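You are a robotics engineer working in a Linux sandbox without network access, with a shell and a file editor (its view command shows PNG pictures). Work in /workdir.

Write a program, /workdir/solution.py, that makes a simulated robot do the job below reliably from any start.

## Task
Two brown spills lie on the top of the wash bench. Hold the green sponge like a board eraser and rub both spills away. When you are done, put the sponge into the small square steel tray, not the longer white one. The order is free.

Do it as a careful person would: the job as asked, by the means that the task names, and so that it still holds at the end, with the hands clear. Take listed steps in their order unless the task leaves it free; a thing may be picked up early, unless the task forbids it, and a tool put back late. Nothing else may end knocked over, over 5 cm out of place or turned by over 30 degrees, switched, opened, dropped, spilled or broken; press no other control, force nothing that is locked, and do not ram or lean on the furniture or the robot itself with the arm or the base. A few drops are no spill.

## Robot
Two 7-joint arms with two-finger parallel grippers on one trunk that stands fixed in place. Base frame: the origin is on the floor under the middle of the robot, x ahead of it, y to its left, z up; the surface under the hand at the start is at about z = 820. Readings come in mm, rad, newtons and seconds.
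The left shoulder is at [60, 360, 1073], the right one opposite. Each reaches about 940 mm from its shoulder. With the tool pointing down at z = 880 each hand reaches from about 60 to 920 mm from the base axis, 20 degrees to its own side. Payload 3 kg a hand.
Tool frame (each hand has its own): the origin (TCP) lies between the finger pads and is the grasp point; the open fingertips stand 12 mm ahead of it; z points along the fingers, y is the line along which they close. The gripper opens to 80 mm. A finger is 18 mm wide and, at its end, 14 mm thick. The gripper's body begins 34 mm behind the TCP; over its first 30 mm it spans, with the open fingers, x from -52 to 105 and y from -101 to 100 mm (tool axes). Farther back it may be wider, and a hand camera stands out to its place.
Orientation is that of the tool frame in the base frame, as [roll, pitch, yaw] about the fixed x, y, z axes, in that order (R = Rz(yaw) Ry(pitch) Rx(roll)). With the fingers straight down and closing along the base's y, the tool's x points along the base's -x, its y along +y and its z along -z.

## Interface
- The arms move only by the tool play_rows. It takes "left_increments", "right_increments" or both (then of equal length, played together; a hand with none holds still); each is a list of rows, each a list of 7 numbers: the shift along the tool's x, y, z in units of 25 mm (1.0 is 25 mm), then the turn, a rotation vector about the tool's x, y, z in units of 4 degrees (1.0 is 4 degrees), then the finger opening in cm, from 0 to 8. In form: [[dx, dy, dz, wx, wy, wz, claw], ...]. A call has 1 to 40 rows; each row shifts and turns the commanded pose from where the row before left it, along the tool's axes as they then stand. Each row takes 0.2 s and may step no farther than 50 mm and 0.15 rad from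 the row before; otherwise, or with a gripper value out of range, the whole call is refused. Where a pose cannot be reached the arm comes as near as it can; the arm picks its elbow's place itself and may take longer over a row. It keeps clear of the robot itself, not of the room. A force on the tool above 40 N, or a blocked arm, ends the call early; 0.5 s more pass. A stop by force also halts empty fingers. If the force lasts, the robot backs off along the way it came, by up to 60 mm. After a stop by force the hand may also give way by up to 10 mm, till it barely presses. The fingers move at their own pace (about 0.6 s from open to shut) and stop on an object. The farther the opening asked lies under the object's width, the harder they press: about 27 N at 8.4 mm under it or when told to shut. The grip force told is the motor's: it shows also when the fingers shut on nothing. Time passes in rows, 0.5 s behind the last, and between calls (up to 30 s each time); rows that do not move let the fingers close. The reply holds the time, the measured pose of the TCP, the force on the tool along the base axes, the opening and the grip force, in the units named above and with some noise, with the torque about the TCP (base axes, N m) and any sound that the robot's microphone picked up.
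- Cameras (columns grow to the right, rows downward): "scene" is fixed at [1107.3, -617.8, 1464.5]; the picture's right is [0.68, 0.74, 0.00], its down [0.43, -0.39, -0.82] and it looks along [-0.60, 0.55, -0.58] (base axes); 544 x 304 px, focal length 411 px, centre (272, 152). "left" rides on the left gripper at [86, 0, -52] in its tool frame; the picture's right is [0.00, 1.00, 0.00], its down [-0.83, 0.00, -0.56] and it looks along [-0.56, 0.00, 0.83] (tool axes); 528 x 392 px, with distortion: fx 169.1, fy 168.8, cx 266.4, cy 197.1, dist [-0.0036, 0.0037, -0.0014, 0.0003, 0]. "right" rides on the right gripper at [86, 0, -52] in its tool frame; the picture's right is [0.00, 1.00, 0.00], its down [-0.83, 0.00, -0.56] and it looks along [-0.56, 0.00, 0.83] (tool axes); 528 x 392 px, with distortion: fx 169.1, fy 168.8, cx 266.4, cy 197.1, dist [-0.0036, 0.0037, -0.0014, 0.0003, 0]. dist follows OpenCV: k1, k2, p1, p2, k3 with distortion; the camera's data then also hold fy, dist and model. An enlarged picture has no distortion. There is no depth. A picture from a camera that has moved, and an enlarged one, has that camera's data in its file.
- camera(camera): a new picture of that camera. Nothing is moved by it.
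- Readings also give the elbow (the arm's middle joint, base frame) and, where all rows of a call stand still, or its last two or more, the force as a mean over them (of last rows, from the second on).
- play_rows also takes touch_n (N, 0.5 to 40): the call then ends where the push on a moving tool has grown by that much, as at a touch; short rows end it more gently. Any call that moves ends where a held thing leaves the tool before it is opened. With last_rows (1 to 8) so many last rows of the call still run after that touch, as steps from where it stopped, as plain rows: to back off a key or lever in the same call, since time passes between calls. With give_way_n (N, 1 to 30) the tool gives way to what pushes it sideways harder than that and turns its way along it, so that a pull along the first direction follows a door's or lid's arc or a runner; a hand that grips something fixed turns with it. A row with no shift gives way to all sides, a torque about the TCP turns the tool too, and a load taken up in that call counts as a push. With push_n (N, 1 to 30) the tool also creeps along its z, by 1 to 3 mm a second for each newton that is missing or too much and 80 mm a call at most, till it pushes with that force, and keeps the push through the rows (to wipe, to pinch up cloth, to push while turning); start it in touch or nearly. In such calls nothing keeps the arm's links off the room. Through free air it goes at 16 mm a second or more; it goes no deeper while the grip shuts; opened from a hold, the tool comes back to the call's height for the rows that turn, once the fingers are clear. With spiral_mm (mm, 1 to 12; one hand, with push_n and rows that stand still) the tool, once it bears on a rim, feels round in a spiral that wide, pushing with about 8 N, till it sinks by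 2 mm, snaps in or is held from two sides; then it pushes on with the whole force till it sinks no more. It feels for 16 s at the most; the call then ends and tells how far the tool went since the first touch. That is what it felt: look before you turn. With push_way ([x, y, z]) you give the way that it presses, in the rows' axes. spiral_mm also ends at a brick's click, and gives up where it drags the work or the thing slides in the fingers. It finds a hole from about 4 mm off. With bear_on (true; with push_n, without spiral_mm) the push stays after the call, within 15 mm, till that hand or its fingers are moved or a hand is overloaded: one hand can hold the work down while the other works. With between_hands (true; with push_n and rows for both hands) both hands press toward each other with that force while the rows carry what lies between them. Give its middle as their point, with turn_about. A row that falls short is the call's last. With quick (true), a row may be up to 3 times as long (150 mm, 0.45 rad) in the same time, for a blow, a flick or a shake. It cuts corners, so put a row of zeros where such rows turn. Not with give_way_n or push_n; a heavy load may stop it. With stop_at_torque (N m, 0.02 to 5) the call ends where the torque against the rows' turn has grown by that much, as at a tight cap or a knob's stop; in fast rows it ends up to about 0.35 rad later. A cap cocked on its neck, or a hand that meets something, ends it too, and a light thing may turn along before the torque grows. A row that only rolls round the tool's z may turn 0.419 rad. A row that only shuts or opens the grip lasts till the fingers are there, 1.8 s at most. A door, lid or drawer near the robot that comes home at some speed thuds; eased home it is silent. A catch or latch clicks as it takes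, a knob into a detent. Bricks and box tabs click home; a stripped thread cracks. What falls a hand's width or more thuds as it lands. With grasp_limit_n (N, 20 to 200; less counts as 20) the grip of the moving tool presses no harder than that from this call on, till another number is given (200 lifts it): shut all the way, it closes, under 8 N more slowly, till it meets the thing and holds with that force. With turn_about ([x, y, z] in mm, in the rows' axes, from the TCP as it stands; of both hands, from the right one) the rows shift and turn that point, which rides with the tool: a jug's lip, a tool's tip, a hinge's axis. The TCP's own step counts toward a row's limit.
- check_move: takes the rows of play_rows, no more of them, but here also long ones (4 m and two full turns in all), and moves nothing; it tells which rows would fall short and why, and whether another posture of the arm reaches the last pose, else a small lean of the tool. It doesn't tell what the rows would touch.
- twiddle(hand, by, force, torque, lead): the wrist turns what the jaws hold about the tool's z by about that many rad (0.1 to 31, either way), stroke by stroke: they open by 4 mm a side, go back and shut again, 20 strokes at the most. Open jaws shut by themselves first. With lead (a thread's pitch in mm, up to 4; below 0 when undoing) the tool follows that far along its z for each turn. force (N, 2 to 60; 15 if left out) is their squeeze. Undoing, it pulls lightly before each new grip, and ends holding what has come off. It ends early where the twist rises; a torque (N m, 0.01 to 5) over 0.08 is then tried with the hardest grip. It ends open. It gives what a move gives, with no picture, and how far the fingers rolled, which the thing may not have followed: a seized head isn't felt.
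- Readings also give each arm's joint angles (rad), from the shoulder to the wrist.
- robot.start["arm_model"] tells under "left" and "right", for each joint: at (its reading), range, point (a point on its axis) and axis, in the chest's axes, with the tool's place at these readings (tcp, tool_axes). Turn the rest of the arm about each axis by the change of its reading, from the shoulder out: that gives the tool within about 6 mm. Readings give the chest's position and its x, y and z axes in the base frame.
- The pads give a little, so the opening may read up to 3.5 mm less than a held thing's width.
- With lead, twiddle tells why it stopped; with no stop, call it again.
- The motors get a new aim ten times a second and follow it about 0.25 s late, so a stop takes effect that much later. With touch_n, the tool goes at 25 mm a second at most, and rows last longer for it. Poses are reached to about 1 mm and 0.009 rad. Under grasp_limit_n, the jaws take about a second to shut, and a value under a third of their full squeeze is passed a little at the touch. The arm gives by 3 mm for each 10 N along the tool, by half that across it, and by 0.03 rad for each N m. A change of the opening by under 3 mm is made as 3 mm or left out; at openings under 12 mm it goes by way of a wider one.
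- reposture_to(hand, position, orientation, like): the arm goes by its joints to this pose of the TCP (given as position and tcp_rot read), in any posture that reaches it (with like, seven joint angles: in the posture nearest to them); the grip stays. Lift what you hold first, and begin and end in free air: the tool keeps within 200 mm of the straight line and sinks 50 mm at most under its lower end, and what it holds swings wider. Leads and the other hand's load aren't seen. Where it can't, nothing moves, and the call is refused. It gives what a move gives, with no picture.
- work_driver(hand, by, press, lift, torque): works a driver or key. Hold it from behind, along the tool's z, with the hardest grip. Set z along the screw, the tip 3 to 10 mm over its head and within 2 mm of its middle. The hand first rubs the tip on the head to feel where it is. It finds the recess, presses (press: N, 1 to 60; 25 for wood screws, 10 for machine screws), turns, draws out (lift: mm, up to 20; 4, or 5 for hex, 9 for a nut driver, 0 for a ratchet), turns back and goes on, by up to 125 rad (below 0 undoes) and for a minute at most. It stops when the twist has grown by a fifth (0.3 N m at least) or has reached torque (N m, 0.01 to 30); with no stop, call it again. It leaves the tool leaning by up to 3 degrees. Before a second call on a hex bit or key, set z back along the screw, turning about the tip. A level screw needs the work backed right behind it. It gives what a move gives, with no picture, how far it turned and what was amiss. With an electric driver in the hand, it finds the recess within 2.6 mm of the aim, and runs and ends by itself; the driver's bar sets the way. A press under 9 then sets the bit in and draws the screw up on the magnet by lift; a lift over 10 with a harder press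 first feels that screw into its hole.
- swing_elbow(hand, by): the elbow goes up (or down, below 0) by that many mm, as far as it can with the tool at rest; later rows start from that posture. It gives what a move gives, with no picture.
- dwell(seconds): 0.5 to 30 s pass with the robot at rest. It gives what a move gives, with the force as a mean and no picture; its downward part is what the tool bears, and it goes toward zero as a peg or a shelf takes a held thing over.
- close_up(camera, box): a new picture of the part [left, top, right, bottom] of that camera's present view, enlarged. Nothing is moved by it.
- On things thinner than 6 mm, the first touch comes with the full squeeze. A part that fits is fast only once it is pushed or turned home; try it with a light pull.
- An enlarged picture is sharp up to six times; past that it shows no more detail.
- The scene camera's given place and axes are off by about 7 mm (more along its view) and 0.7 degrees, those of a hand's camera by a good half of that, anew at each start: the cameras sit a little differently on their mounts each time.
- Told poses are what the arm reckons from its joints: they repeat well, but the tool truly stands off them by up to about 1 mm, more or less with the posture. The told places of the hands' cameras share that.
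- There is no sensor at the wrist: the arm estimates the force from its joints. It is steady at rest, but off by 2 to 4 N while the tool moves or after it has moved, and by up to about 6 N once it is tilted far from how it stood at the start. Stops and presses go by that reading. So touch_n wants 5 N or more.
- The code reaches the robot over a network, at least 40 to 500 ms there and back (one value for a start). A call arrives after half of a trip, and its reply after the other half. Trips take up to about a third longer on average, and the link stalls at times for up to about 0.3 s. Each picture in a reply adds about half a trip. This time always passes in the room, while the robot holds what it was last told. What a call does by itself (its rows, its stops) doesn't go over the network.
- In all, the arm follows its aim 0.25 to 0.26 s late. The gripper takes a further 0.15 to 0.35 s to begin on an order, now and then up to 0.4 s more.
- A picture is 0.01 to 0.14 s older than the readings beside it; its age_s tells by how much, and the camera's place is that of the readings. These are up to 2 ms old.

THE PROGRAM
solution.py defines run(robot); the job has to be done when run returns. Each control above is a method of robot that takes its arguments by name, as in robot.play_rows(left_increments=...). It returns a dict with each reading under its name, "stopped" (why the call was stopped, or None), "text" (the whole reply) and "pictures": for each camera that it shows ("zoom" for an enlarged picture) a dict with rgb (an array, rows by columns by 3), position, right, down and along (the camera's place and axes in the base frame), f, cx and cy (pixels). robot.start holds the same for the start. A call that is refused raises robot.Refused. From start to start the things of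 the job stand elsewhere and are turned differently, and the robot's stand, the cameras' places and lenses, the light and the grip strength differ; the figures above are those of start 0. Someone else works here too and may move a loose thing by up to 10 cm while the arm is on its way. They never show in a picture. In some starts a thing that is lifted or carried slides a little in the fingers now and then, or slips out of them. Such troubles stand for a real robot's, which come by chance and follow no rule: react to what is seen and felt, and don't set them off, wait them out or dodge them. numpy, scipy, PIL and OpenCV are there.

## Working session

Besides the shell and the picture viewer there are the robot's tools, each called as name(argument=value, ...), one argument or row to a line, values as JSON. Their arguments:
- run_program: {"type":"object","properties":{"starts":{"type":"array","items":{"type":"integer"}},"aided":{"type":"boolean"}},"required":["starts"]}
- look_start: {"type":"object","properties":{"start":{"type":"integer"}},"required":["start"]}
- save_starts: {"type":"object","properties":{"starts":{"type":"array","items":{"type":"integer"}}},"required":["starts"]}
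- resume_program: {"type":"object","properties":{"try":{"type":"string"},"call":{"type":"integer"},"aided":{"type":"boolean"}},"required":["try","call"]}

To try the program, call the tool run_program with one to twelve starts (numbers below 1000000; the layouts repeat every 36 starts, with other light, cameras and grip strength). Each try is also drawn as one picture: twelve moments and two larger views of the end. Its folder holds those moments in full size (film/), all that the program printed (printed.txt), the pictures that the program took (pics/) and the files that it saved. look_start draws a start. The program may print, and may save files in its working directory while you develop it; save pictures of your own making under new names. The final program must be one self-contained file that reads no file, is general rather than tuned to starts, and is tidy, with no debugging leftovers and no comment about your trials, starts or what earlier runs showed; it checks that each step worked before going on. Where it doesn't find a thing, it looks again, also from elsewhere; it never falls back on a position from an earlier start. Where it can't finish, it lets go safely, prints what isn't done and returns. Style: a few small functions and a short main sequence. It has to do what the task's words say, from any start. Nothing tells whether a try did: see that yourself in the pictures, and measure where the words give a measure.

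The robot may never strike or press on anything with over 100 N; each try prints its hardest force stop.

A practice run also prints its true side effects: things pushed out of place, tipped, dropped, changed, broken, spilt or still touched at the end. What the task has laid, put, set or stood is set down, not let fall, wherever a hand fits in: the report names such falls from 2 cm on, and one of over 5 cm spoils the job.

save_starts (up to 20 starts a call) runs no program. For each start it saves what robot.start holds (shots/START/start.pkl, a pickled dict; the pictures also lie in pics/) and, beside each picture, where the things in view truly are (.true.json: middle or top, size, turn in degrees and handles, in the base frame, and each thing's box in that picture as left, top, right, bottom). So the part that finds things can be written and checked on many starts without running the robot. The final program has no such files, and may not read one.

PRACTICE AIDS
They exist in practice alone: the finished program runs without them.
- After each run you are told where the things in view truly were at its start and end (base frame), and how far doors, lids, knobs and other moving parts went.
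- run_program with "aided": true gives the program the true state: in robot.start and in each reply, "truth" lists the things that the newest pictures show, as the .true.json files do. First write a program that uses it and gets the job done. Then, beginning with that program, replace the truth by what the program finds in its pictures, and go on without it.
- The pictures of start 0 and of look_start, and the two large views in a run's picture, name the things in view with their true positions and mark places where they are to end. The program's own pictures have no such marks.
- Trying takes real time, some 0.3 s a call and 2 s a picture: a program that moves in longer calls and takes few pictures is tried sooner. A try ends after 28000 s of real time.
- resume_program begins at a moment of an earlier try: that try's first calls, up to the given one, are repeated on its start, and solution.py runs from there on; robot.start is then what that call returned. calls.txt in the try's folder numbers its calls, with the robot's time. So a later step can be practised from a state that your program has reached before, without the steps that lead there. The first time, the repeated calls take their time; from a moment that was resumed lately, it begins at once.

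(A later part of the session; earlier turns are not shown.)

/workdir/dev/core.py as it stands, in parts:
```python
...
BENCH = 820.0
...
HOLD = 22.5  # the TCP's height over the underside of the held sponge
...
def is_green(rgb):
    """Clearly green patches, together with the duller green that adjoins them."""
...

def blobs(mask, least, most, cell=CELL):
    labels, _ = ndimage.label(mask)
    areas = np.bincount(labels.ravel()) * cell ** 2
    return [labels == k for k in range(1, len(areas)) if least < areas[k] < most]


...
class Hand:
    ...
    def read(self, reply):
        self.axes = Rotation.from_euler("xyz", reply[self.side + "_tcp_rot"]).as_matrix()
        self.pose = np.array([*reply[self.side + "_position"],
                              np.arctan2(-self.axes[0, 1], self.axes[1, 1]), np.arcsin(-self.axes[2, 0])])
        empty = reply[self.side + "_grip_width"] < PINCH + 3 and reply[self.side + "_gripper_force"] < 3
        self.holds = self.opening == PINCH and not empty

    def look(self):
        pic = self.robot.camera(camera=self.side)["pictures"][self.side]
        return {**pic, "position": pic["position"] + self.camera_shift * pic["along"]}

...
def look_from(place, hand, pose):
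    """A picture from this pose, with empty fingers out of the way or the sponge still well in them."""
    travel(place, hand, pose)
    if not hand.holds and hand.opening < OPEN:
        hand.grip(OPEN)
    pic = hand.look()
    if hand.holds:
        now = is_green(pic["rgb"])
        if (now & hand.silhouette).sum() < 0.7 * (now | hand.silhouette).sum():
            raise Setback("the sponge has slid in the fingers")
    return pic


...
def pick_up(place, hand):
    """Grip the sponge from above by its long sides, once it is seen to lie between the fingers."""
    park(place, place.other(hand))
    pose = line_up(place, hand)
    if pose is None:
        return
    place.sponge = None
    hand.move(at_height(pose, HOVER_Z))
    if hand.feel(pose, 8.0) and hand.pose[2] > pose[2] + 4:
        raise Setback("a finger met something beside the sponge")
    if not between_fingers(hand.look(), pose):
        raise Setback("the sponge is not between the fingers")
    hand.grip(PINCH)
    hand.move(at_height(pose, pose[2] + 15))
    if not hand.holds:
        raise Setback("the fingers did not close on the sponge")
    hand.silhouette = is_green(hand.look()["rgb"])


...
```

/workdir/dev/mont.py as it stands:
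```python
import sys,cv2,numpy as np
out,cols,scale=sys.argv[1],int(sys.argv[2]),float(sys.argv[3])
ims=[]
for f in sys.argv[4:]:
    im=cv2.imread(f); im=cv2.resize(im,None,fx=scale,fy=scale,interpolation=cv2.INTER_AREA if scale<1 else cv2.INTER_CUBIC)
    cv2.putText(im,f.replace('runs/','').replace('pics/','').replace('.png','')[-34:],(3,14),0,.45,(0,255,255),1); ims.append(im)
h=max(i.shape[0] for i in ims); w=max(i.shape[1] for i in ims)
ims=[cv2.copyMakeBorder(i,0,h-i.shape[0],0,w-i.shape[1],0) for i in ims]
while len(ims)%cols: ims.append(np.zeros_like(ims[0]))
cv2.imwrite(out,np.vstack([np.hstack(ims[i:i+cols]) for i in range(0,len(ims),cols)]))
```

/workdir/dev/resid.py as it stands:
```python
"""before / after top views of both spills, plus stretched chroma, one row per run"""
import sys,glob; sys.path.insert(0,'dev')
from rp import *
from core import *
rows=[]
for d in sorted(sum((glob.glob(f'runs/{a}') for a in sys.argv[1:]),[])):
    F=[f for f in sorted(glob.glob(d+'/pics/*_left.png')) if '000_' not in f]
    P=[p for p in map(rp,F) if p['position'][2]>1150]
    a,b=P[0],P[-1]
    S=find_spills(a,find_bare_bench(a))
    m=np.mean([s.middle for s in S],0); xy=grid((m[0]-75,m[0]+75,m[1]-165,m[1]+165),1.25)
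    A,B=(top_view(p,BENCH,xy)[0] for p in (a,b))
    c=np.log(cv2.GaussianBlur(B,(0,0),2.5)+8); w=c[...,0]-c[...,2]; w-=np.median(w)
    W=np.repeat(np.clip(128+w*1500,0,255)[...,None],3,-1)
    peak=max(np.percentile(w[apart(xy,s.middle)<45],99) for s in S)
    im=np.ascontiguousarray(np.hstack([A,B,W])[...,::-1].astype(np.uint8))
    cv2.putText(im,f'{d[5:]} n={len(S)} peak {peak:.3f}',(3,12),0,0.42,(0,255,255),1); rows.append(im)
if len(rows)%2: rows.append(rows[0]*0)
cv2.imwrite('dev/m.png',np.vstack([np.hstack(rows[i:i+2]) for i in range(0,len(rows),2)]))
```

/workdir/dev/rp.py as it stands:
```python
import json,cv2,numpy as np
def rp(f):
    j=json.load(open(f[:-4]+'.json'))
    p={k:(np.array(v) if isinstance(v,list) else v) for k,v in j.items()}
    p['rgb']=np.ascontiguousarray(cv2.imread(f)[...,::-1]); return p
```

View /workdir/dev/m.png

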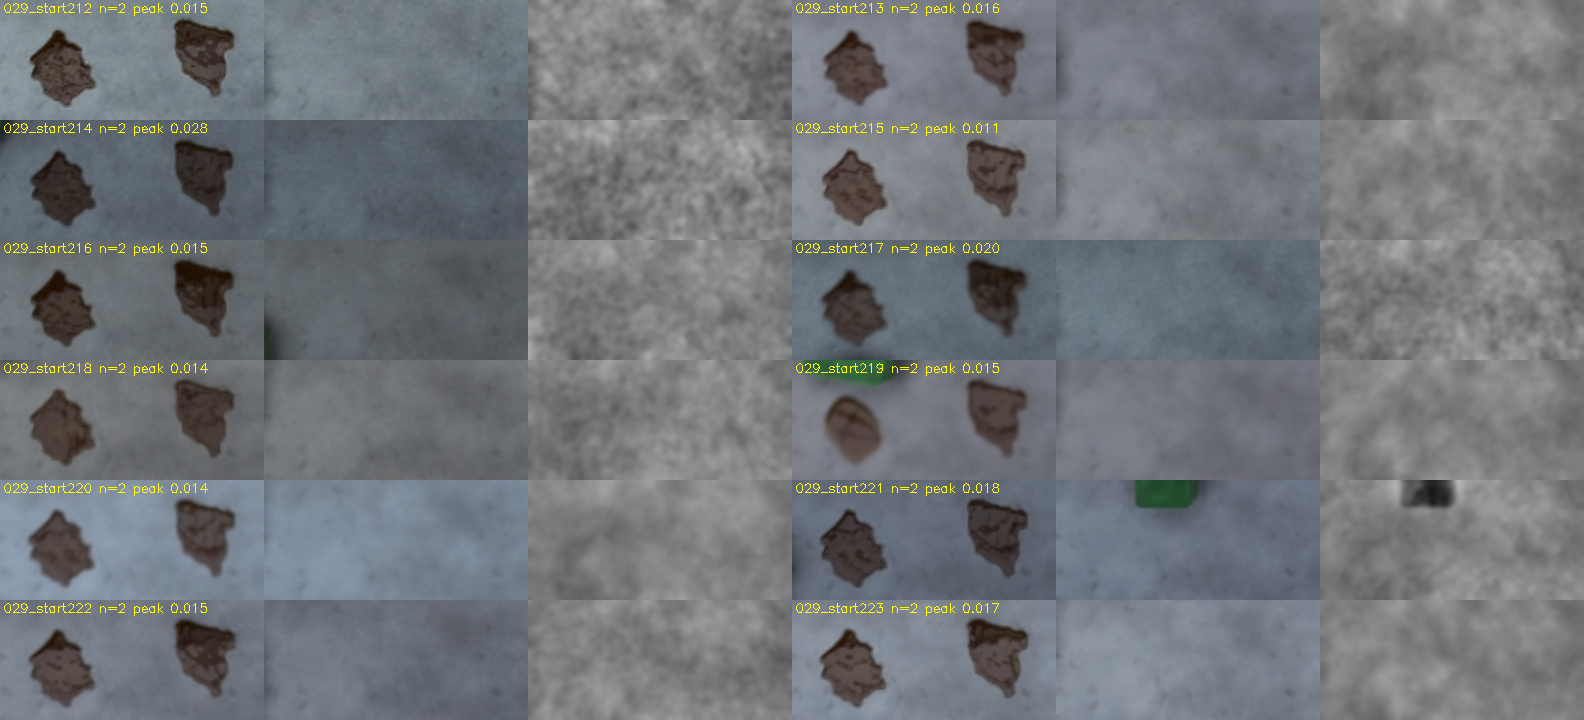

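run_program(
  starts=[224,225,226,227,228,229,230,231,232,233,234,235],
)

```text
start 224: the program ran to its end; ended at 280 s after 99 calls; force stops 0; side effects: none; picture: runs/030_start224/film.png
truly, at the start (base frame, mm): sponge middle [885.0, -119.0, 836.0]; drip tray middle [779.0, -424.0, 845.0], turned 14.0 degrees
truly, at the end (base frame, mm): sponge middle [782.0, -424.0, 840.0]; drip tray middle [779.0, -424.0, 845.0], turned 14.0 degrees
truly, parts that move: ultrasonic bath start button slides from 0 (shut) to 5 (open) mm: -0 at the start, -0 to -0 on the way, -0 at the end; ultrasonic bath lid turns from 0 (shut) to 100 (open) degrees: -0 at the start, -0 to -0 on the way, -0 at the end
Both spills are rubbed away and the sponge lies in the steel tray.

start 225: the program ran to its end; ended at 218 s after 72 calls; force stops 0; side effects: none; picture: runs/030_start225/film.png
truly, at the start (base frame, mm): sponge middle [645.0, -156.0, 836.0]; drip tray middle [633.0, -386.0, 845.0], turned 156.0 degrees; smeared pump casing middle [863.0, -240.0, 904.0], turned 0.0 degrees; ultrasonic bath start button middle [683.0, 470.0, 850.0], slid to -0.0 (shut 0.0, open 5.0); ultrasonic bath lid middle [789.0, 550.0, 1003.0], turned to -0.0 degrees (shut 0.0, open 100.0)
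truly, at the end (base frame, mm): sponge middle [636.0, -390.0, 840.0]; drip tray middle [633.0, -386.0, 845.0], turned 156.0 degrees; ultrasonic bath start button middle [683.0, 470.0, 850.0], slid to -0.0 (shut 0.0, open 5.0); ultrasonic bath lid middle [789.0, 550.0, 1003.0], turned to -0.0 degrees (shut 0.0, open 100.0)
truly, parts that move: ultrasonic bath start button slides from 0 (shut) to 5 (open) mm: -0 at the start, -0 to -0 on the way, -0 at the end; ultrasonic bath lid turns from 0 (shut) to 100 (open) degrees: -0 at the start, -0 to -0 on the way, -0 at the end
Both spills are rubbed away and the sponge lies in the steel tray.

start 226: the program ran to its end; ended at 217 s after 72 calls; force stops 0; side effects: none; picture: runs/030_start226/film.png
truly, at the start (base frame, mm): sponge middle [587.0, -118.0, 836.0]; drip tray middle [552.0, -444.0, 845.0], turned 43.0 degrees; ultrasonic bath lid middle [739.0, 600.0, 1003.0], turned to -0.0 degrees (shut 0.0, open 100.0); ultrasonic bath start button middle [633.0, 520.0, 850.0], slid to -0.0 (shut 0.0, open 5.0)
truly, at the end (base frame, mm): sponge middle [555.0, -445.0, 840.0]; drip tray middle [552.0, -444.0, 845.0], turned 43.0 degrees; ultrasonic bath lid middle [739.0, 600.0, 1003.0], turned to -0.0 degrees (shut 0.0, open 100.0); ultrasonic bath start button middle [633.0, 520.0, 850.0], slid to -0.0 (shut 0.0, open 5.0)
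truly, parts that move: ultrasonic bath lid turns from 0 (shut) to 100 (open) degrees: -0 at the start, -0 to -0 on the way, -0 at the end; ultrasonic bath start button slides from 0 (shut) to 5 (open) mm: -0 at the start, -0 to -0 on the way, -0 at the end
Both spills are rubbed away and the sponge lies in the steel tray.

start 227: the program ran to its end; ended at 249 s after 72 calls; force stops 0; side effects: none; picture: runs/030_start227/film.png
truly, at the start (base frame, mm): sponge middle [513.0, -175.0, 836.0]; drip tray middle [594.0, -536.0, 845.0], turned 1.0 degrees
truly, at the end (base frame, mm): sponge middle [598.0, -538.0, 840.0]; drip tray middle [594.0, -536.0, 845.0], turned 1.0 degrees; ultrasonic bath start button middle [683.0, 470.0, 850.0], slid to -0.0 (shut 0.0, open 5.0); ultrasonic bath lid middle [789.0, 550.0, 1003.0], turned to -0.0 degrees (shut 0.0, open 100.0)
truly, parts that move: ultrasonic bath lid turns from 0 (shut) to 100 (open) degrees: -0 at the start, -0 to -0 on the way, -0 at the end; ultrasonic bath start button slides from 0 (shut) to 5 (open) mm: -0 at the start, -0 to -0 on the way, -0 at the end
Both spills are rubbed away and the sponge lies in the steel tray.

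start 228: the program ran to its end; ended at 224 s after 73 calls; force stops 0; side effects: none; picture: runs/030_start228/film.png
truly, at the start (base frame, mm): sponge middle [667.0, -65.0, 836.0]; drip tray middle [853.0, -432.0, 845.0], turned 53.0 degrees; ultrasonic bath start button middle [733.0, 520.0, 850.0], slid to -0.0 (shut 0.0, open 5.0)
truly, at the end (base frame, mm): sponge middle [842.0, -434.0, 840.0]; drip tray middle [853.0, -432.0, 845.0], turned 53.0 degrees
truly, parts that move: ultrasonic bath start button slides from 0 (shut) to 5 (open) mm: -0 at the start, -0 to -0 on the way, -0 at the end; ultrasonic bath lid turns from 0 (shut) to 100 (open) degrees: -0 at the start, -0 to -0 on the way, -0 at the end
Both spills are rubbed away and the sponge lies in the steel tray.

start 229: the program ran to its end; ended at 250 s after 72 calls; force stops 0; side effects: none; picture: runs/030_start229/film.png
truly, at the start (base frame, mm): sponge middle [565.0, -94.0, 836.0]; drip tray middle [597.0, -573.0, 845.0], turned 53.0 degrees; ultrasonic bath start button middle [733.0, 470.0, 850.0], slid to -0.0 (shut 0.0, open 5.0)
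truly, at the end (base frame, mm): sponge middle [600.0, -571.0, 840.0]; drip tray middle [597.0, -573.0, 845.0], turned 53.0 degrees; ultrasonic bath start button middle [733.0, 470.0, 850.0], slid to -0.0 (shut 0.0, open 5.0)
truly, parts that move: ultrasonic bath start button slides from 0 (shut) to 5 (open) mm: -0 at the start, -0 to -0 on the way, -0 at the end; ultrasonic bath lid turns from 0 (shut) to 100 (open) degrees: -0 at the start, -0 to -0 on the way, -0 at the end
Both spills are rubbed away and the sponge lies in the steel tray.

start 230: the program ran to its end; ended at 218 s after 71 calls; force stops 0; side effects: none; picture: runs/030_start230/film.png
truly, at the start (base frame, mm): sponge middle [564.0, -188.0, 836.0]; drip tray middle [551.0, -363.0, 845.0], turned 49.0 degrees; smeared pump casing middle [800.0, -260.0, 904.0], turned 0.0 degrees
truly, at the end (base frame, mm): sponge middle [553.0, -363.0, 840.0]; drip tray middle [551.0, -363.0, 845.0], turned 49.0 degrees; ultrasonic bath start button middle [683.0, 570.0, 850.0], slid to -0.0 (shut 0.0, open 5.0)
truly, parts that move: ultrasonic bath lid turns from 0 (shut) to 100 (open) degrees: -0 at the start, -0 to -0 on the way, -0 at the end; ultrasonic bath start button slides from 0 (shut) to 5 (open) mm: -0 at the start, -0 to -0 on the way, -0 at the end
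Both spills are rubbed away and the sponge lies in the steel tray.

start 231: the program ran to its end; ended at 304 s after 96 calls; force stops 0; side effects: none; picture: runs/030_start231/film.png
truly, at the start (base frame, mm): sponge middle [540.0, -164.0, 836.0]; drip tray middle [646.0, -434.0, 845.0], turned 5.0 degrees; ultrasonic bath start button middle [633.0, 570.0, 850.0], slid to -0.0 (shut 0.0, open 5.0); ultrasonic bath lid middle [739.0, 650.0, 1003.0], turned to -0.0 degrees (shut 0.0, open 100.0)
truly, at the end (base frame, mm): sponge middle [649.0, -432.0, 840.0]; drip tray middle [646.0, -434.0, 845.0], turned 5.0 degrees; ultrasonic bath start button middle [633.0, 570.0, 850.0], slid to -0.0 (shut 0.0, open 5.0); ultrasonic bath lid middle [739.0, 650.0, 1003.0], turned to -0.0 degrees (shut 0.0, open 100.0)
truly, parts that move: ultrasonic bath start button slides from 0 (shut) to 5 (open) mm: -0 at the start, -0 to -0 on the way, -0 at the end; ultrasonic bath lid turns from 0 (shut) to 100 (open) degrees: -0 at the start, -0 to -0 on the way, -0 at the end
Setback in rubbing away the first spill: the sponge has slid up between the fingers
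Both spills are rubbed away and the sponge lies in the steel tray.

start 232: the program ran to its end; ended at 232 s after 81 calls; force stops 0; side effects: none; picture: runs/030_start232/film.png
truly, at the start (base frame, mm): sponge middle [824.0, 68.0, 836.0]; drip tray middle [613.0, -442.0, 845.0], turned 15.0 degrees; ultrasonic bath start button middle [733.0, 520.0, 850.0], slid to -0.0 (shut 0.0, open 5.0); ultrasonic bath lid middle [839.0, 600.0, 1003.0], turned to -0.0 degrees (shut 0.0, open 100.0)
truly, at the end (base frame, mm): sponge middle [618.0, -443.0, 840.0]; drip tray middle [613.0, -442.0, 845.0], turned 15.0 degrees
truly, parts that move: ultrasonic bath start button slides from 0 (shut) to 5 (open) mm: -0 at the start, -0 to -0 on the way, -0 at the end; ultrasonic bath lid turns from 0 (shut) to 100 (open) degrees: -0 at the start, -0 to -0 on the way, -0 at the end
Both spills are rubbed away and the sponge lies in the steel tray.

start 233: the program ran to its end; ended at 236 s after 73 calls; force stops 0; side effects: none; picture: runs/030_start233/film.png
truly, at the start (base frame, mm): sponge middle [564.0, -205.0, 836.0]; drip tray middle [787.0, -408.0, 845.0], turned -2.0 degrees; ultrasonic bath start button middle [683.0, 520.0, 850.0], slid to -0.0 (shut 0.0, open 5.0)
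truly, at the end (base frame, mm): sponge middle [789.0, -409.0, 840.0]; drip tray middle [787.0, -408.0, 845.0], turned -2.0 degrees; ultrasonic bath start button middle [683.0, 520.0, 850.0], slid to -0.0 (shut 0.0, open 5.0); ultrasonic bath lid middle [789.0, 600.0, 1003.0], turned to -0.0 degrees (shut 0.0, open 100.0)
truly, parts that move: ultrasonic bath start button slides from 0 (shut) to 5 (open) mm: -0 at the start, -0 to -0 on the way, -0 at the end; ultrasonic bath lid turns from 0 (shut) to 100 (open) degrees: -0 at the start, -0 to -0 on the way, -0 at the end
Both spills are rubbed away and the sponge lies in the steel tray.

start 234: the program ran to its end; ended at 218 s after 71 calls; force stops 0; side effects: none; picture: runs/030_start234/film.png
truly, at the start (base frame, mm): sponge middle [534.0, -203.0, 836.0]; drip tray middle [606.0, -387.0, 845.0], turned -10.0 degrees; smeared pump casing middle [800.0, -243.0, 904.0], turned 0.0 degrees
truly, at the end (base frame, mm): sponge middle [608.0, -385.0, 840.0]; drip tray middle [606.0, -387.0, 845.0], turned -10.0 degrees; ultrasonic bath start button middle [683.0, 520.0, 850.0], slid to -0.0 (shut 0.0, open 5.0); ultrasonic bath lid middle [789.0, 600.0, 1003.0], turned to -0.0 degrees (shut 0.0, open 100.0)
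truly, parts that move: ultrasonic bath start button slides from 0 (shut) to 5 (open) mm: -0 at the start, -0 to -0 on the way, -0 at the end; ultrasonic bath lid turns from 0 (shut) to 100 (open) degrees: -0 at the start, -0 to -0 on the way, -0 at the end
Both spills are rubbed away and the sponge lies in the steel tray.

start 235: the program ran to its end; ended at 281 s after 92 calls; force stops 0; side effects: none; picture: runs/030_start235/film.png
truly, at the start (base frame, mm): sponge middle [707.0, -65.0, 836.0]; drip tray middle [550.0, -449.0, 845.0], turned 11.0 degrees; smeared pump casing middle [800.0, -304.0, 904.0], turned 0.0 degrees; ultrasonic bath start button middle [683.0, 570.0, 850.0], slid to -0.0 (shut 0.0, open 5.0)
truly, at the end (base frame, mm): sponge middle [554.0, -450.0, 840.0]; drip tray middle [550.0, -449.0, 845.0], turned 11.0 degrees; ultrasonic bath start button middle [683.0, 570.0, 850.0], slid to -0.0 (shut 0.0, open 5.0)
truly, parts that move: ultrasonic bath start button slides from 0 (shut) to 5 (open) mm: -0 at the start, -0 to -0 on the way, -0 at the end; ultrasonic bath lid turns from 0 (shut) to 100 (open) degrees: -0 at the start, -0 to -0 on the way, -0 at the end
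Setback in putting the sponge into the steel tray: the sponge has slid in the fingers
Both spills are rubbed away and the sponge lies in the steel tray.
```

```bash
cd /workdir && python3 dev/resid.py '030*' && cp dev/m.png dev/m030.png && python3 dev/mont.py dev/ends.png 4 0.72 $(for d in runs/030_start*; do ls $d/film/11_*; done) && cmp solution.py runs/030_start235/solution.py && echo same; grep -n "open(\|imwrite\|truth\|import " solution.py
```

```text
same
6:from collections import namedtuple
7:from itertools import product
9:import cv2
10:import numpy as np
11:from scipy import ndimage
12:from scipy.optimize import least_squares
13:from scipy.spatial.transform import Rotation
```

View /workdir/dev/m030.png

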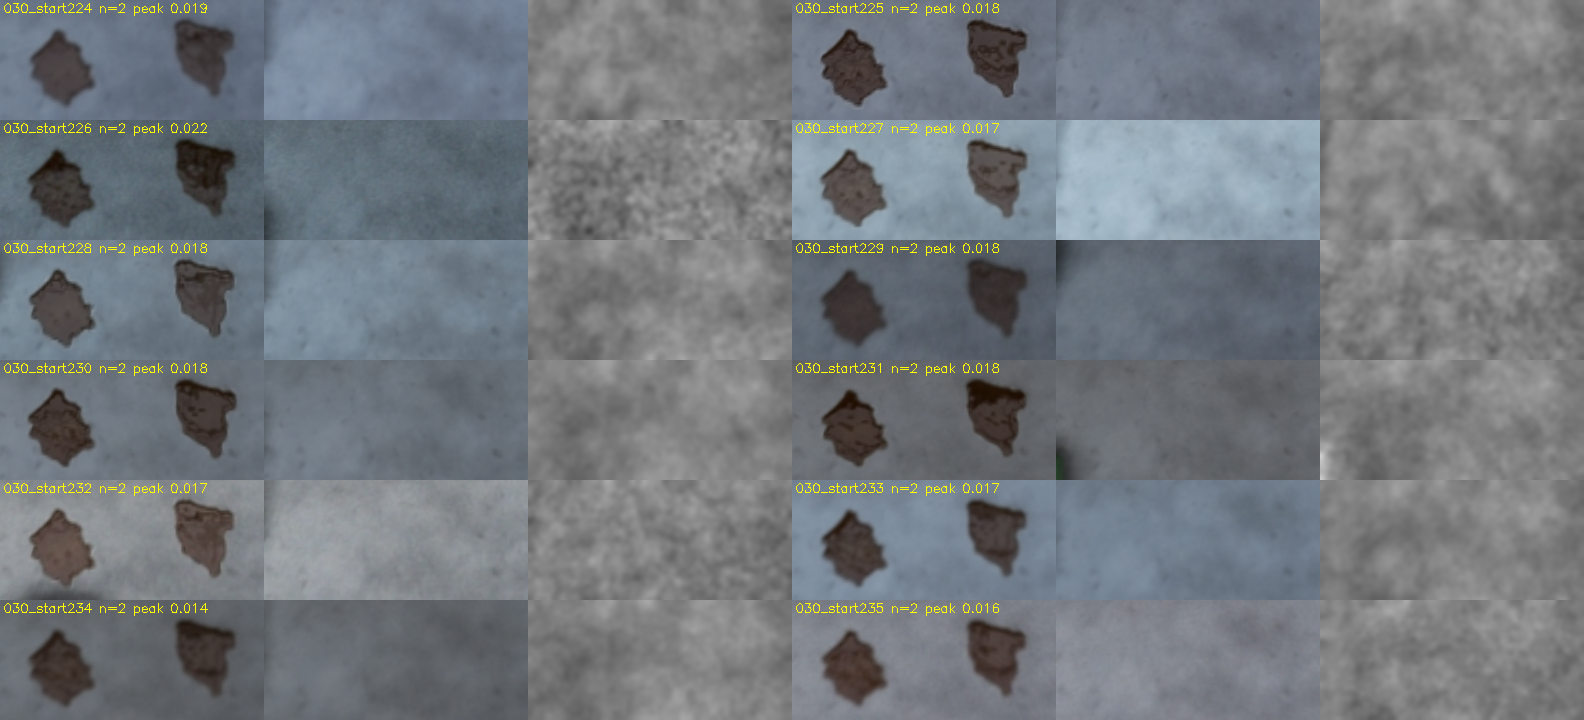

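View /workdir/dev/ends.png

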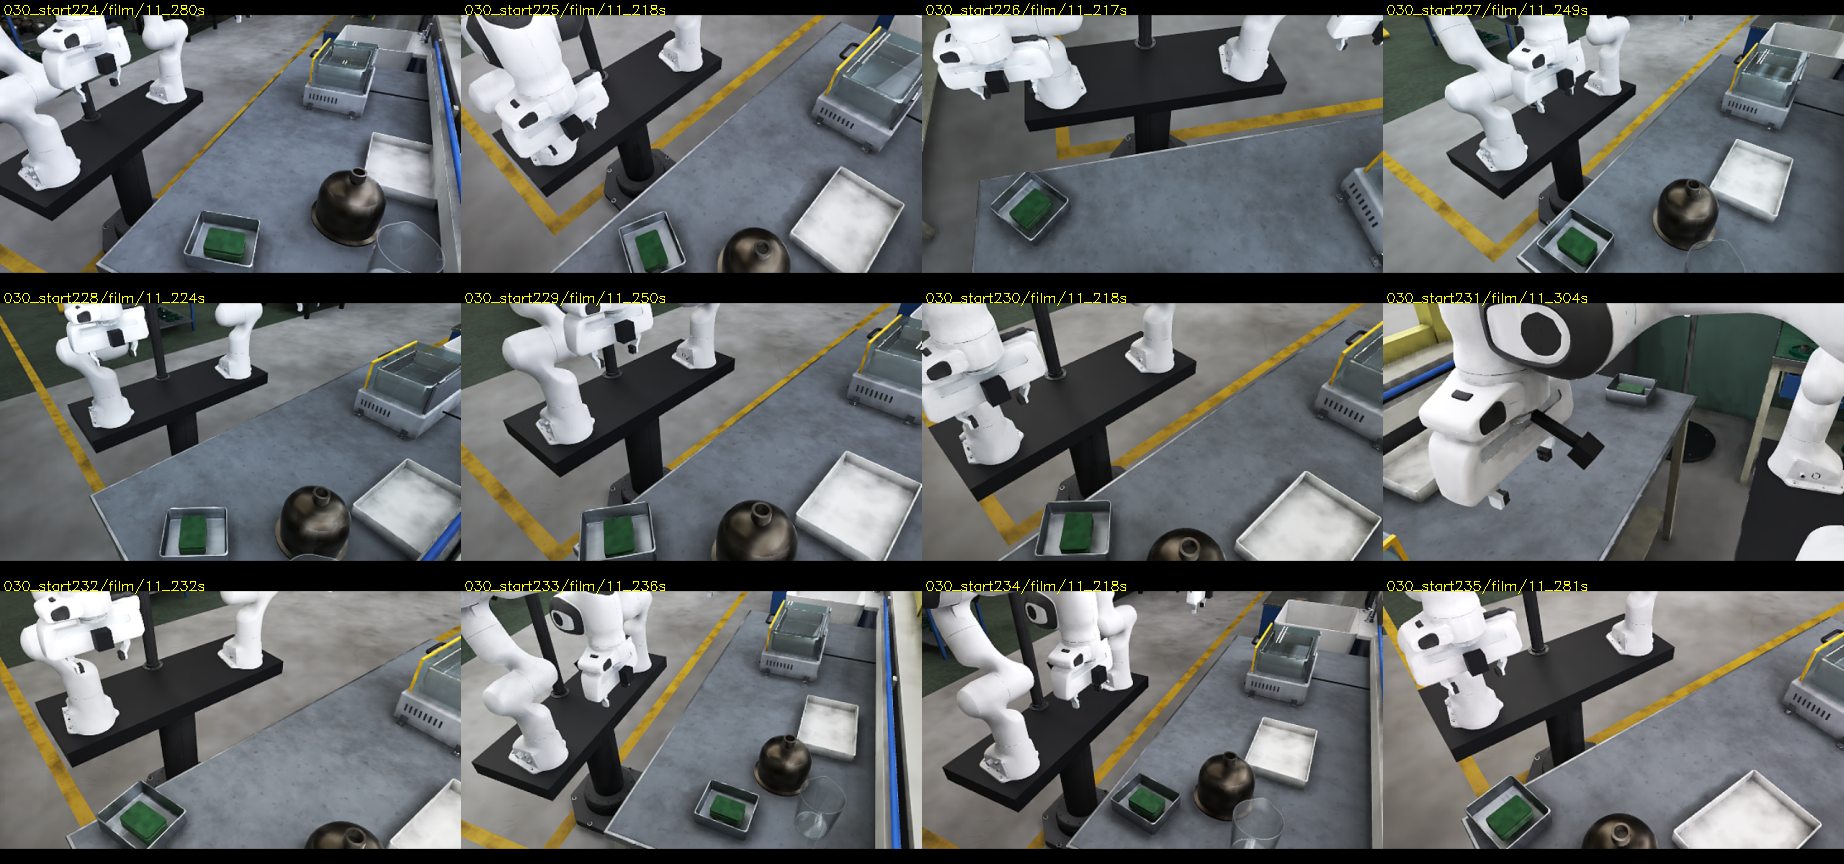

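View /workdir/runs/030_start235/film.png

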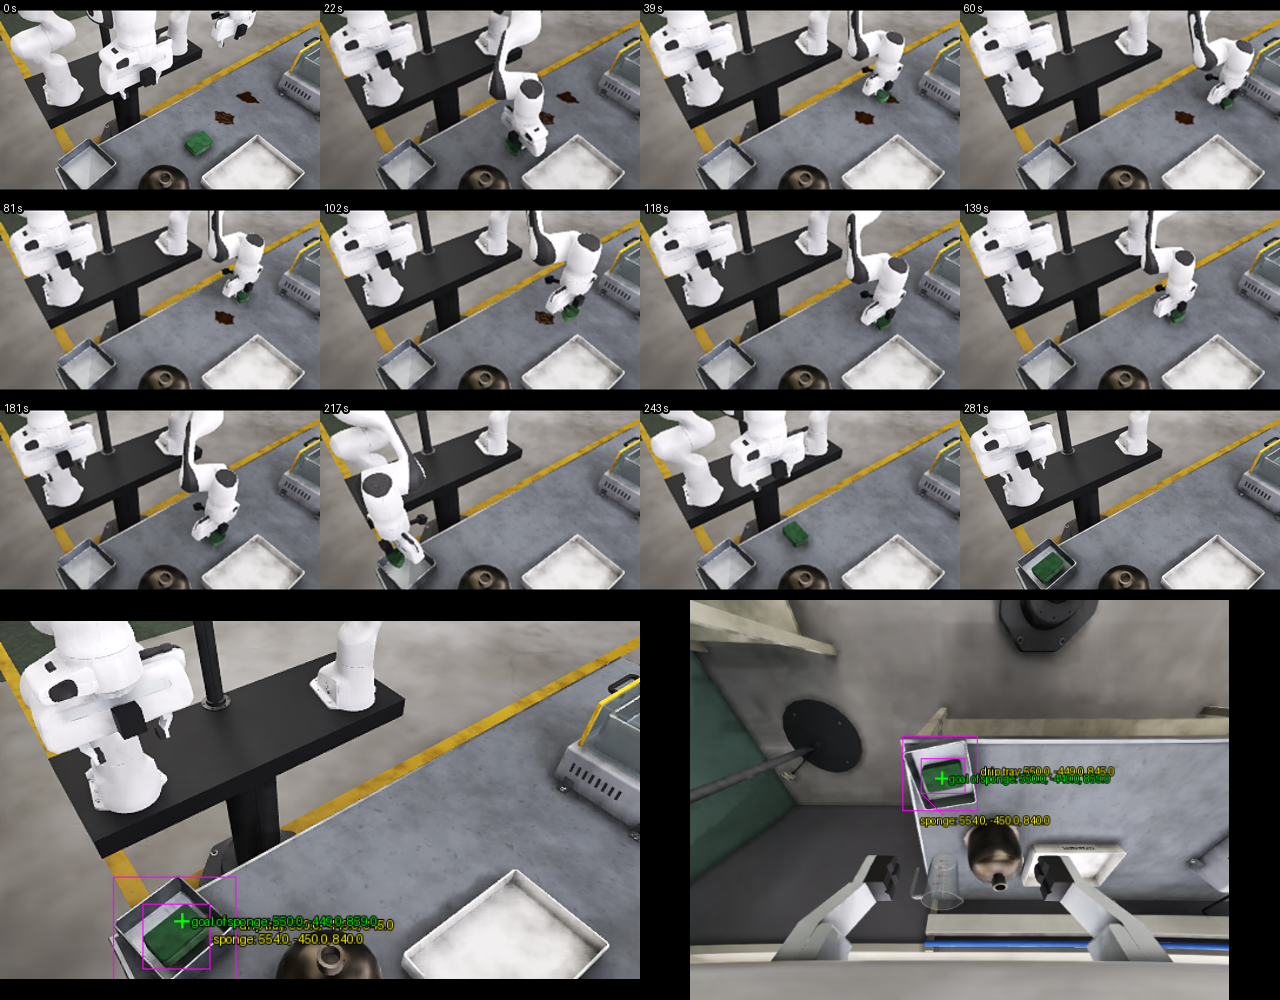

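```bash
cd /workdir && ls runs/030_start235/pics/*_right.png | xargs -n1 basename | tr '\n' ' '; python3 dev/mont.py dev/m.png 4 0.8 $(ls runs/030_start235/pics/*_right.png | tail -12); grep -c Setback runs/0{28,29,30}_start*/printed.txt | grep -v ':0'
```

```text
000_right.png 004_right.png 076_right.png 080_right.png 083_right.png 086_right.png 089_right.png 097_right.png 103_right.png 106_right.png 110_right.png 112_right.png 120_right.png runs/028_start201/printed.txt:2
runs/030_start231/printed.txt:1
runs/030_start235/printed.txt:1
```

View /workdir/dev/m.png

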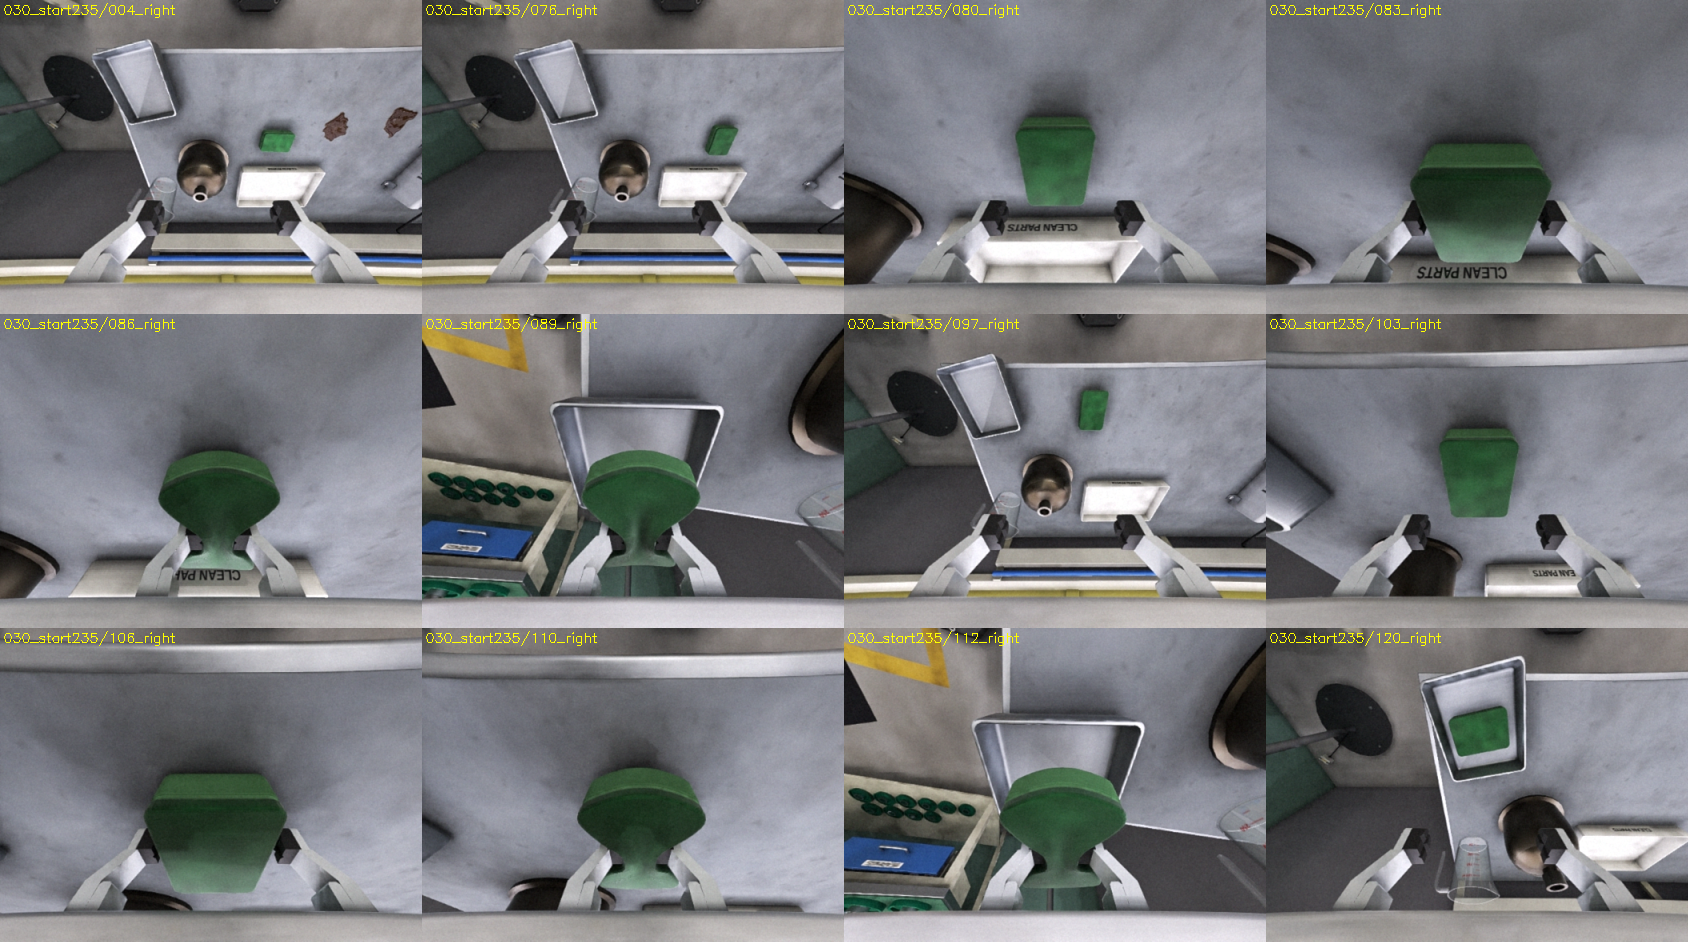

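```bash
cd /workdir && cat > dev/t15.py <<'EOF'
"""silhouette overlap for every held picture of the runs: whole picture, and only near the first silhouette"""
import sys,glob; sys.path.insert(0,'dev')
from rp import *
from core import *
import json
out=[]
for d in sorted(sum((glob.glob(f'runs/{a}') for a in sys.argv[1:]),[])):
    for side in ('left','right'):
        ref=None
        for f in sorted(glob.glob(d+f'/pics/*_{side}.png')):
            if '/000_' in f: continue
            p=rp(f); g=is_green(p['rgb'])
            tcp=p['position'][2]-52
            held=g[215:245,250:283].mean()>0.8
            if not held: ref=None; continue
            if tcp<BENCH+HOLD+8: ref=None; continue
            if tcp<BENCH+HOLD+25: ref=g; continue
            if ref is None: continue
            whole=(g&ref).sum()/(g|ref).sum()
            r=[]
            for px in (15,25):
                n=g&ndimage.binary_dilation(ref,iterations=px); r.append((n&ref).sum()/(n|ref).sum())
            out.append((whole,*r,f))
out.sort()
print(len(out))
for o in out[:22]: print('%.2f %.2f %.2f %s'%o)
print('by near'); 
for o in sorted(out,key=lambda o:o[2])[:10]: print('%.2f %.2f %.2f %s'%o)
EOF
python3 dev/t15.py '028*' '029*' '030*'
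```

```text
185
0.69 0.96 0.96 runs/030_start235/pics/089_right.png
0.71 0.94 0.94 runs/030_start235/pics/112_right.png
0.81 0.96 0.96 runs/029_start217/pics/089_right.png
0.82 0.92 0.92 runs/028_start206/pics/108_right.png
0.83 0.83 0.83 runs/028_start200/pics/065_left.png
0.84 0.93 0.93 runs/030_start226/pics/088_right.png
0.85 0.85 0.85 runs/029_start218/pics/064_left.png
0.86 0.86 0.86 runs/030_start235/pics/065_left.png
0.86 0.93 0.92 runs/029_start215/pics/088_right.png
0.86 0.92 0.92 runs/030_start229/pics/089_right.png
0.86 0.86 0.86 runs/030_start229/pics/064_left.png
0.87 0.87 0.87 runs/029_start213/pics/064_left.png
0.87 0.87 0.87 runs/029_start218/pics/018_left.png
0.87 0.87 0.87 runs/029_start218/pics/040_left.png
0.87 0.87 0.87 runs/029_start218/pics/043_left.png
0.87 0.87 0.87 runs/030_start229/pics/045_left.png
0.87 0.88 0.88 runs/028_start200/pics/042_left.png
0.87 0.87 0.87 runs/029_start215/pics/064_left.png
0.88 0.88 0.88 runs/030_start229/pics/042_left.png
0.88 0.88 0.88 runs/028_start200/pics/045_left.png
0.88 0.88 0.88 runs/029_start222/pics/064_left.png
0.88 0.95 0.95 runs/030_start230/pics/088_right.png
by near
0.83 0.83 0.83 runs/028_start200/pics/065_left.png
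0.85 0.85 0.85 runs/029_start218/pics/064_left.png
0.86 0.86 0.86 runs/030_start235/pics/065_left.png
0.86 0.86 0.86 runs/030_start229/pics/064_left.png
0.87 0.87 0.87 runs/029_start213/pics/064_left.png
0.87 0.87 0.87 runs/029_start218/pics/018_left.png
0.87 0.87 0.87 runs/029_start218/pics/043_left.png
0.87 0.87 0.87 runs/029_start218/pics/040_left.png
0.87 0.87 0.87 runs/030_start229/pics/045_left.png
0.87 0.87 0.87 runs/029_start215/pics/064_left.png
```

```bash
cd /workdir && cp dev/core.py dev/core_v4.py && cat > dev/t16.py <<'EOF'
import sys,glob; sys.path.insert(0,'dev')
from rp import *
from core import *
out=[];ext=[]
for d in sorted(sum((glob.glob(f'runs/{a}') for a in sys.argv[1:]),[])):
    for side in ('left','right'):
        ref=None
        for f in sorted(glob.glob(d+f'/pics/*_{side}.png')):
            if '/000_' in f: continue
            p=rp(f); g=is_green(p['rgb'])
            tcp=p['position'][2]-52
            held=g[215:245,250:283].mean()>0.8
            if not held or tcp<BENCH+HOLD+8: ref=None; continue
            v,u=np.indices(g.shape); x=(u-p['cx'])/p['f']; y=(v-p['cy'])/p['f']
            if tcp<BENCH+HOLD+25:
                ref=g; ext.append((x[g].min(),x[g].max(),y[g].min(),y[g].max(),f)); continue
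            if ref is None: continue
            w=(np.abs(x)<0.6)&(y>-0.4)
            whole=(g&ref).sum()/(g|ref).sum()
            out.append(((g&ref&w).sum()/((g|ref)&w).sum(),whole,f))
out.sort(); print(len(out))
for o in out[:10]: print('%.2f %.2f %s'%o)
E=np.array([e[:4] for e in ext]); print(len(E)); print(np.percentile(E,[0,2,50,98,100],axis=0).round(2))
for e in ext:
    if max(-e[0],e[1])>0.6 or e[2]<-0.4: print(np.round(e[:4],2),e[4])
EOF
python3 dev/t16.py '024*' '025*' '026*' '027*' '028*' '029*' '030*'
```

```text
273
0.78 0.78 runs/024_start78/pics/130_right.png
0.83 0.83 runs/028_start200/pics/065_left.png
0.85 0.85 runs/024_start82/pics/088_left.png
0.86 0.86 runs/030_start235/pics/065_left.png
0.86 0.85 runs/025_start95/pics/091_right.png
0.86 0.86 runs/025_start84/pics/066_left.png
0.87 0.87 runs/025_start86/pics/066_left.png
0.87 0.87 runs/029_start215/pics/064_left.png
0.88 0.88 runs/028_start200/pics/045_left.png
0.88 0.87 runs/028_start200/pics/042_left.png
136
[[-1.58  0.32 -0.18  0.64]
 [-1.55  0.35 -0.16  0.65]
 [-0.45  0.44 -0.14  0.72]
 [-0.33  0.56 -0.11  0.81]
 [-0.31  1.51 -0.11  0.9 ]]
[-1.16  0.39 -0.12  0.7 ] runs/024_start78/pics/015_left.png
[-1.58  0.42 -0.12  0.7 ] runs/024_start79/pics/015_left.png
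[-0.35  1.51 -0.15  0.77] runs/024_start79/pics/038_left.png
[-1.01  0.49 -0.13  0.75] runs/025_start85/pics/028_left.png
[-0.61  0.43 -0.14  0.79] runs/025_start99/pics/161_right.png
[-1.58  0.41 -0.14  0.71] runs/028_start204/pics/015_right.png
[-1.54  0.38 -0.13  0.68] runs/029_start213/pics/016_left.png
[-1.13  0.44 -0.12  0.71] runs/029_start218/pics/015_left.png
[-0.62  0.45 -0.14  0.73] runs/029_start219/pics/016_left.png
[-1.19  0.45 -0.15  0.72] runs/029_start222/pics/016_left.png
[-1.58  0.55 -0.14  0.79] runs/029_start223/pics/015_left.png
[-0.99  0.49 -0.15  0.73] runs/030_start229/pics/017_left.png
[-0.71  0.48 -0.13  0.73] runs/030_start231/pics/017_left.png
[-0.9   0.4  -0.13  0.72] runs/030_start233/pics/016_left.png
[-0.87  0.49 -0.12  0.75] runs/030_start234/pics/016_left.png
```

```bash
cd /workdir && python3 - <<'EOF'
p='dev/core.py'
s=open(p).read()
s=s.replace('''def blobs(mask, least''','''def green_at_fingers(pic):
    """Green in the part of a hand camera's view that a held sponge can fill."""
    v, u = np.indices(pic["rgb"].shape[:2])
    return is_green(pic["rgb"]) & (np.abs(u - pic["cx"]) < 0.6 * pic["f"]) & (v > pic["cy"] - 0.4 * pic["f"])


def blobs(mask, least''',1)
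assert s.count('now = is_green(pic["rgb"])')==1 and s.count('is_green(hand.look()["rgb"])')==1
s=s.replace('now = is_green(pic["rgb"])','now = green_at_fingers(pic)').replace('is_green(hand.look()["rgb"])','green_at_fingers(hand.look())')
open(p,'w').write(s)
EOF
diff dev/core_v4.py dev/core.py; python3 - <<'EOF'
import sys; sys.path.insert(0,'/workdir/dev')
from rp import *
from core import *
for a,b in ((86,89),(110,112)):
    A,B=(green_at_fingers(rp(f'/workdir/runs/030_start235/pics/{k:03d}_right.png')) for k in (a,b)); print((A&B).sum()/(A|B).sum())
EOF
cp dev/core.py solution.py
```

```text
134a135,140
> def green_at_fingers(pic):
>     """Green in the part of a hand camera's view that a held sponge can fill."""
>     v, u = np.indices(pic["rgb"].shape[:2])
>     return is_green(pic["rgb"]) & (np.abs(u - pic["cx"]) < 0.6 * pic["f"]) & (v > pic["cy"] - 0.4 * pic["f"])
> 
> 
426c432
<         now = is_green(pic["rgb"])
---
>         now = green_at_fingers(pic)
509c515
<     hand.silhouette = is_green(hand.look()["rgb"])
---
>     hand.silhouette = green_at_fingers(hand.look())
0.957109238594094
0.9426834266976363
```

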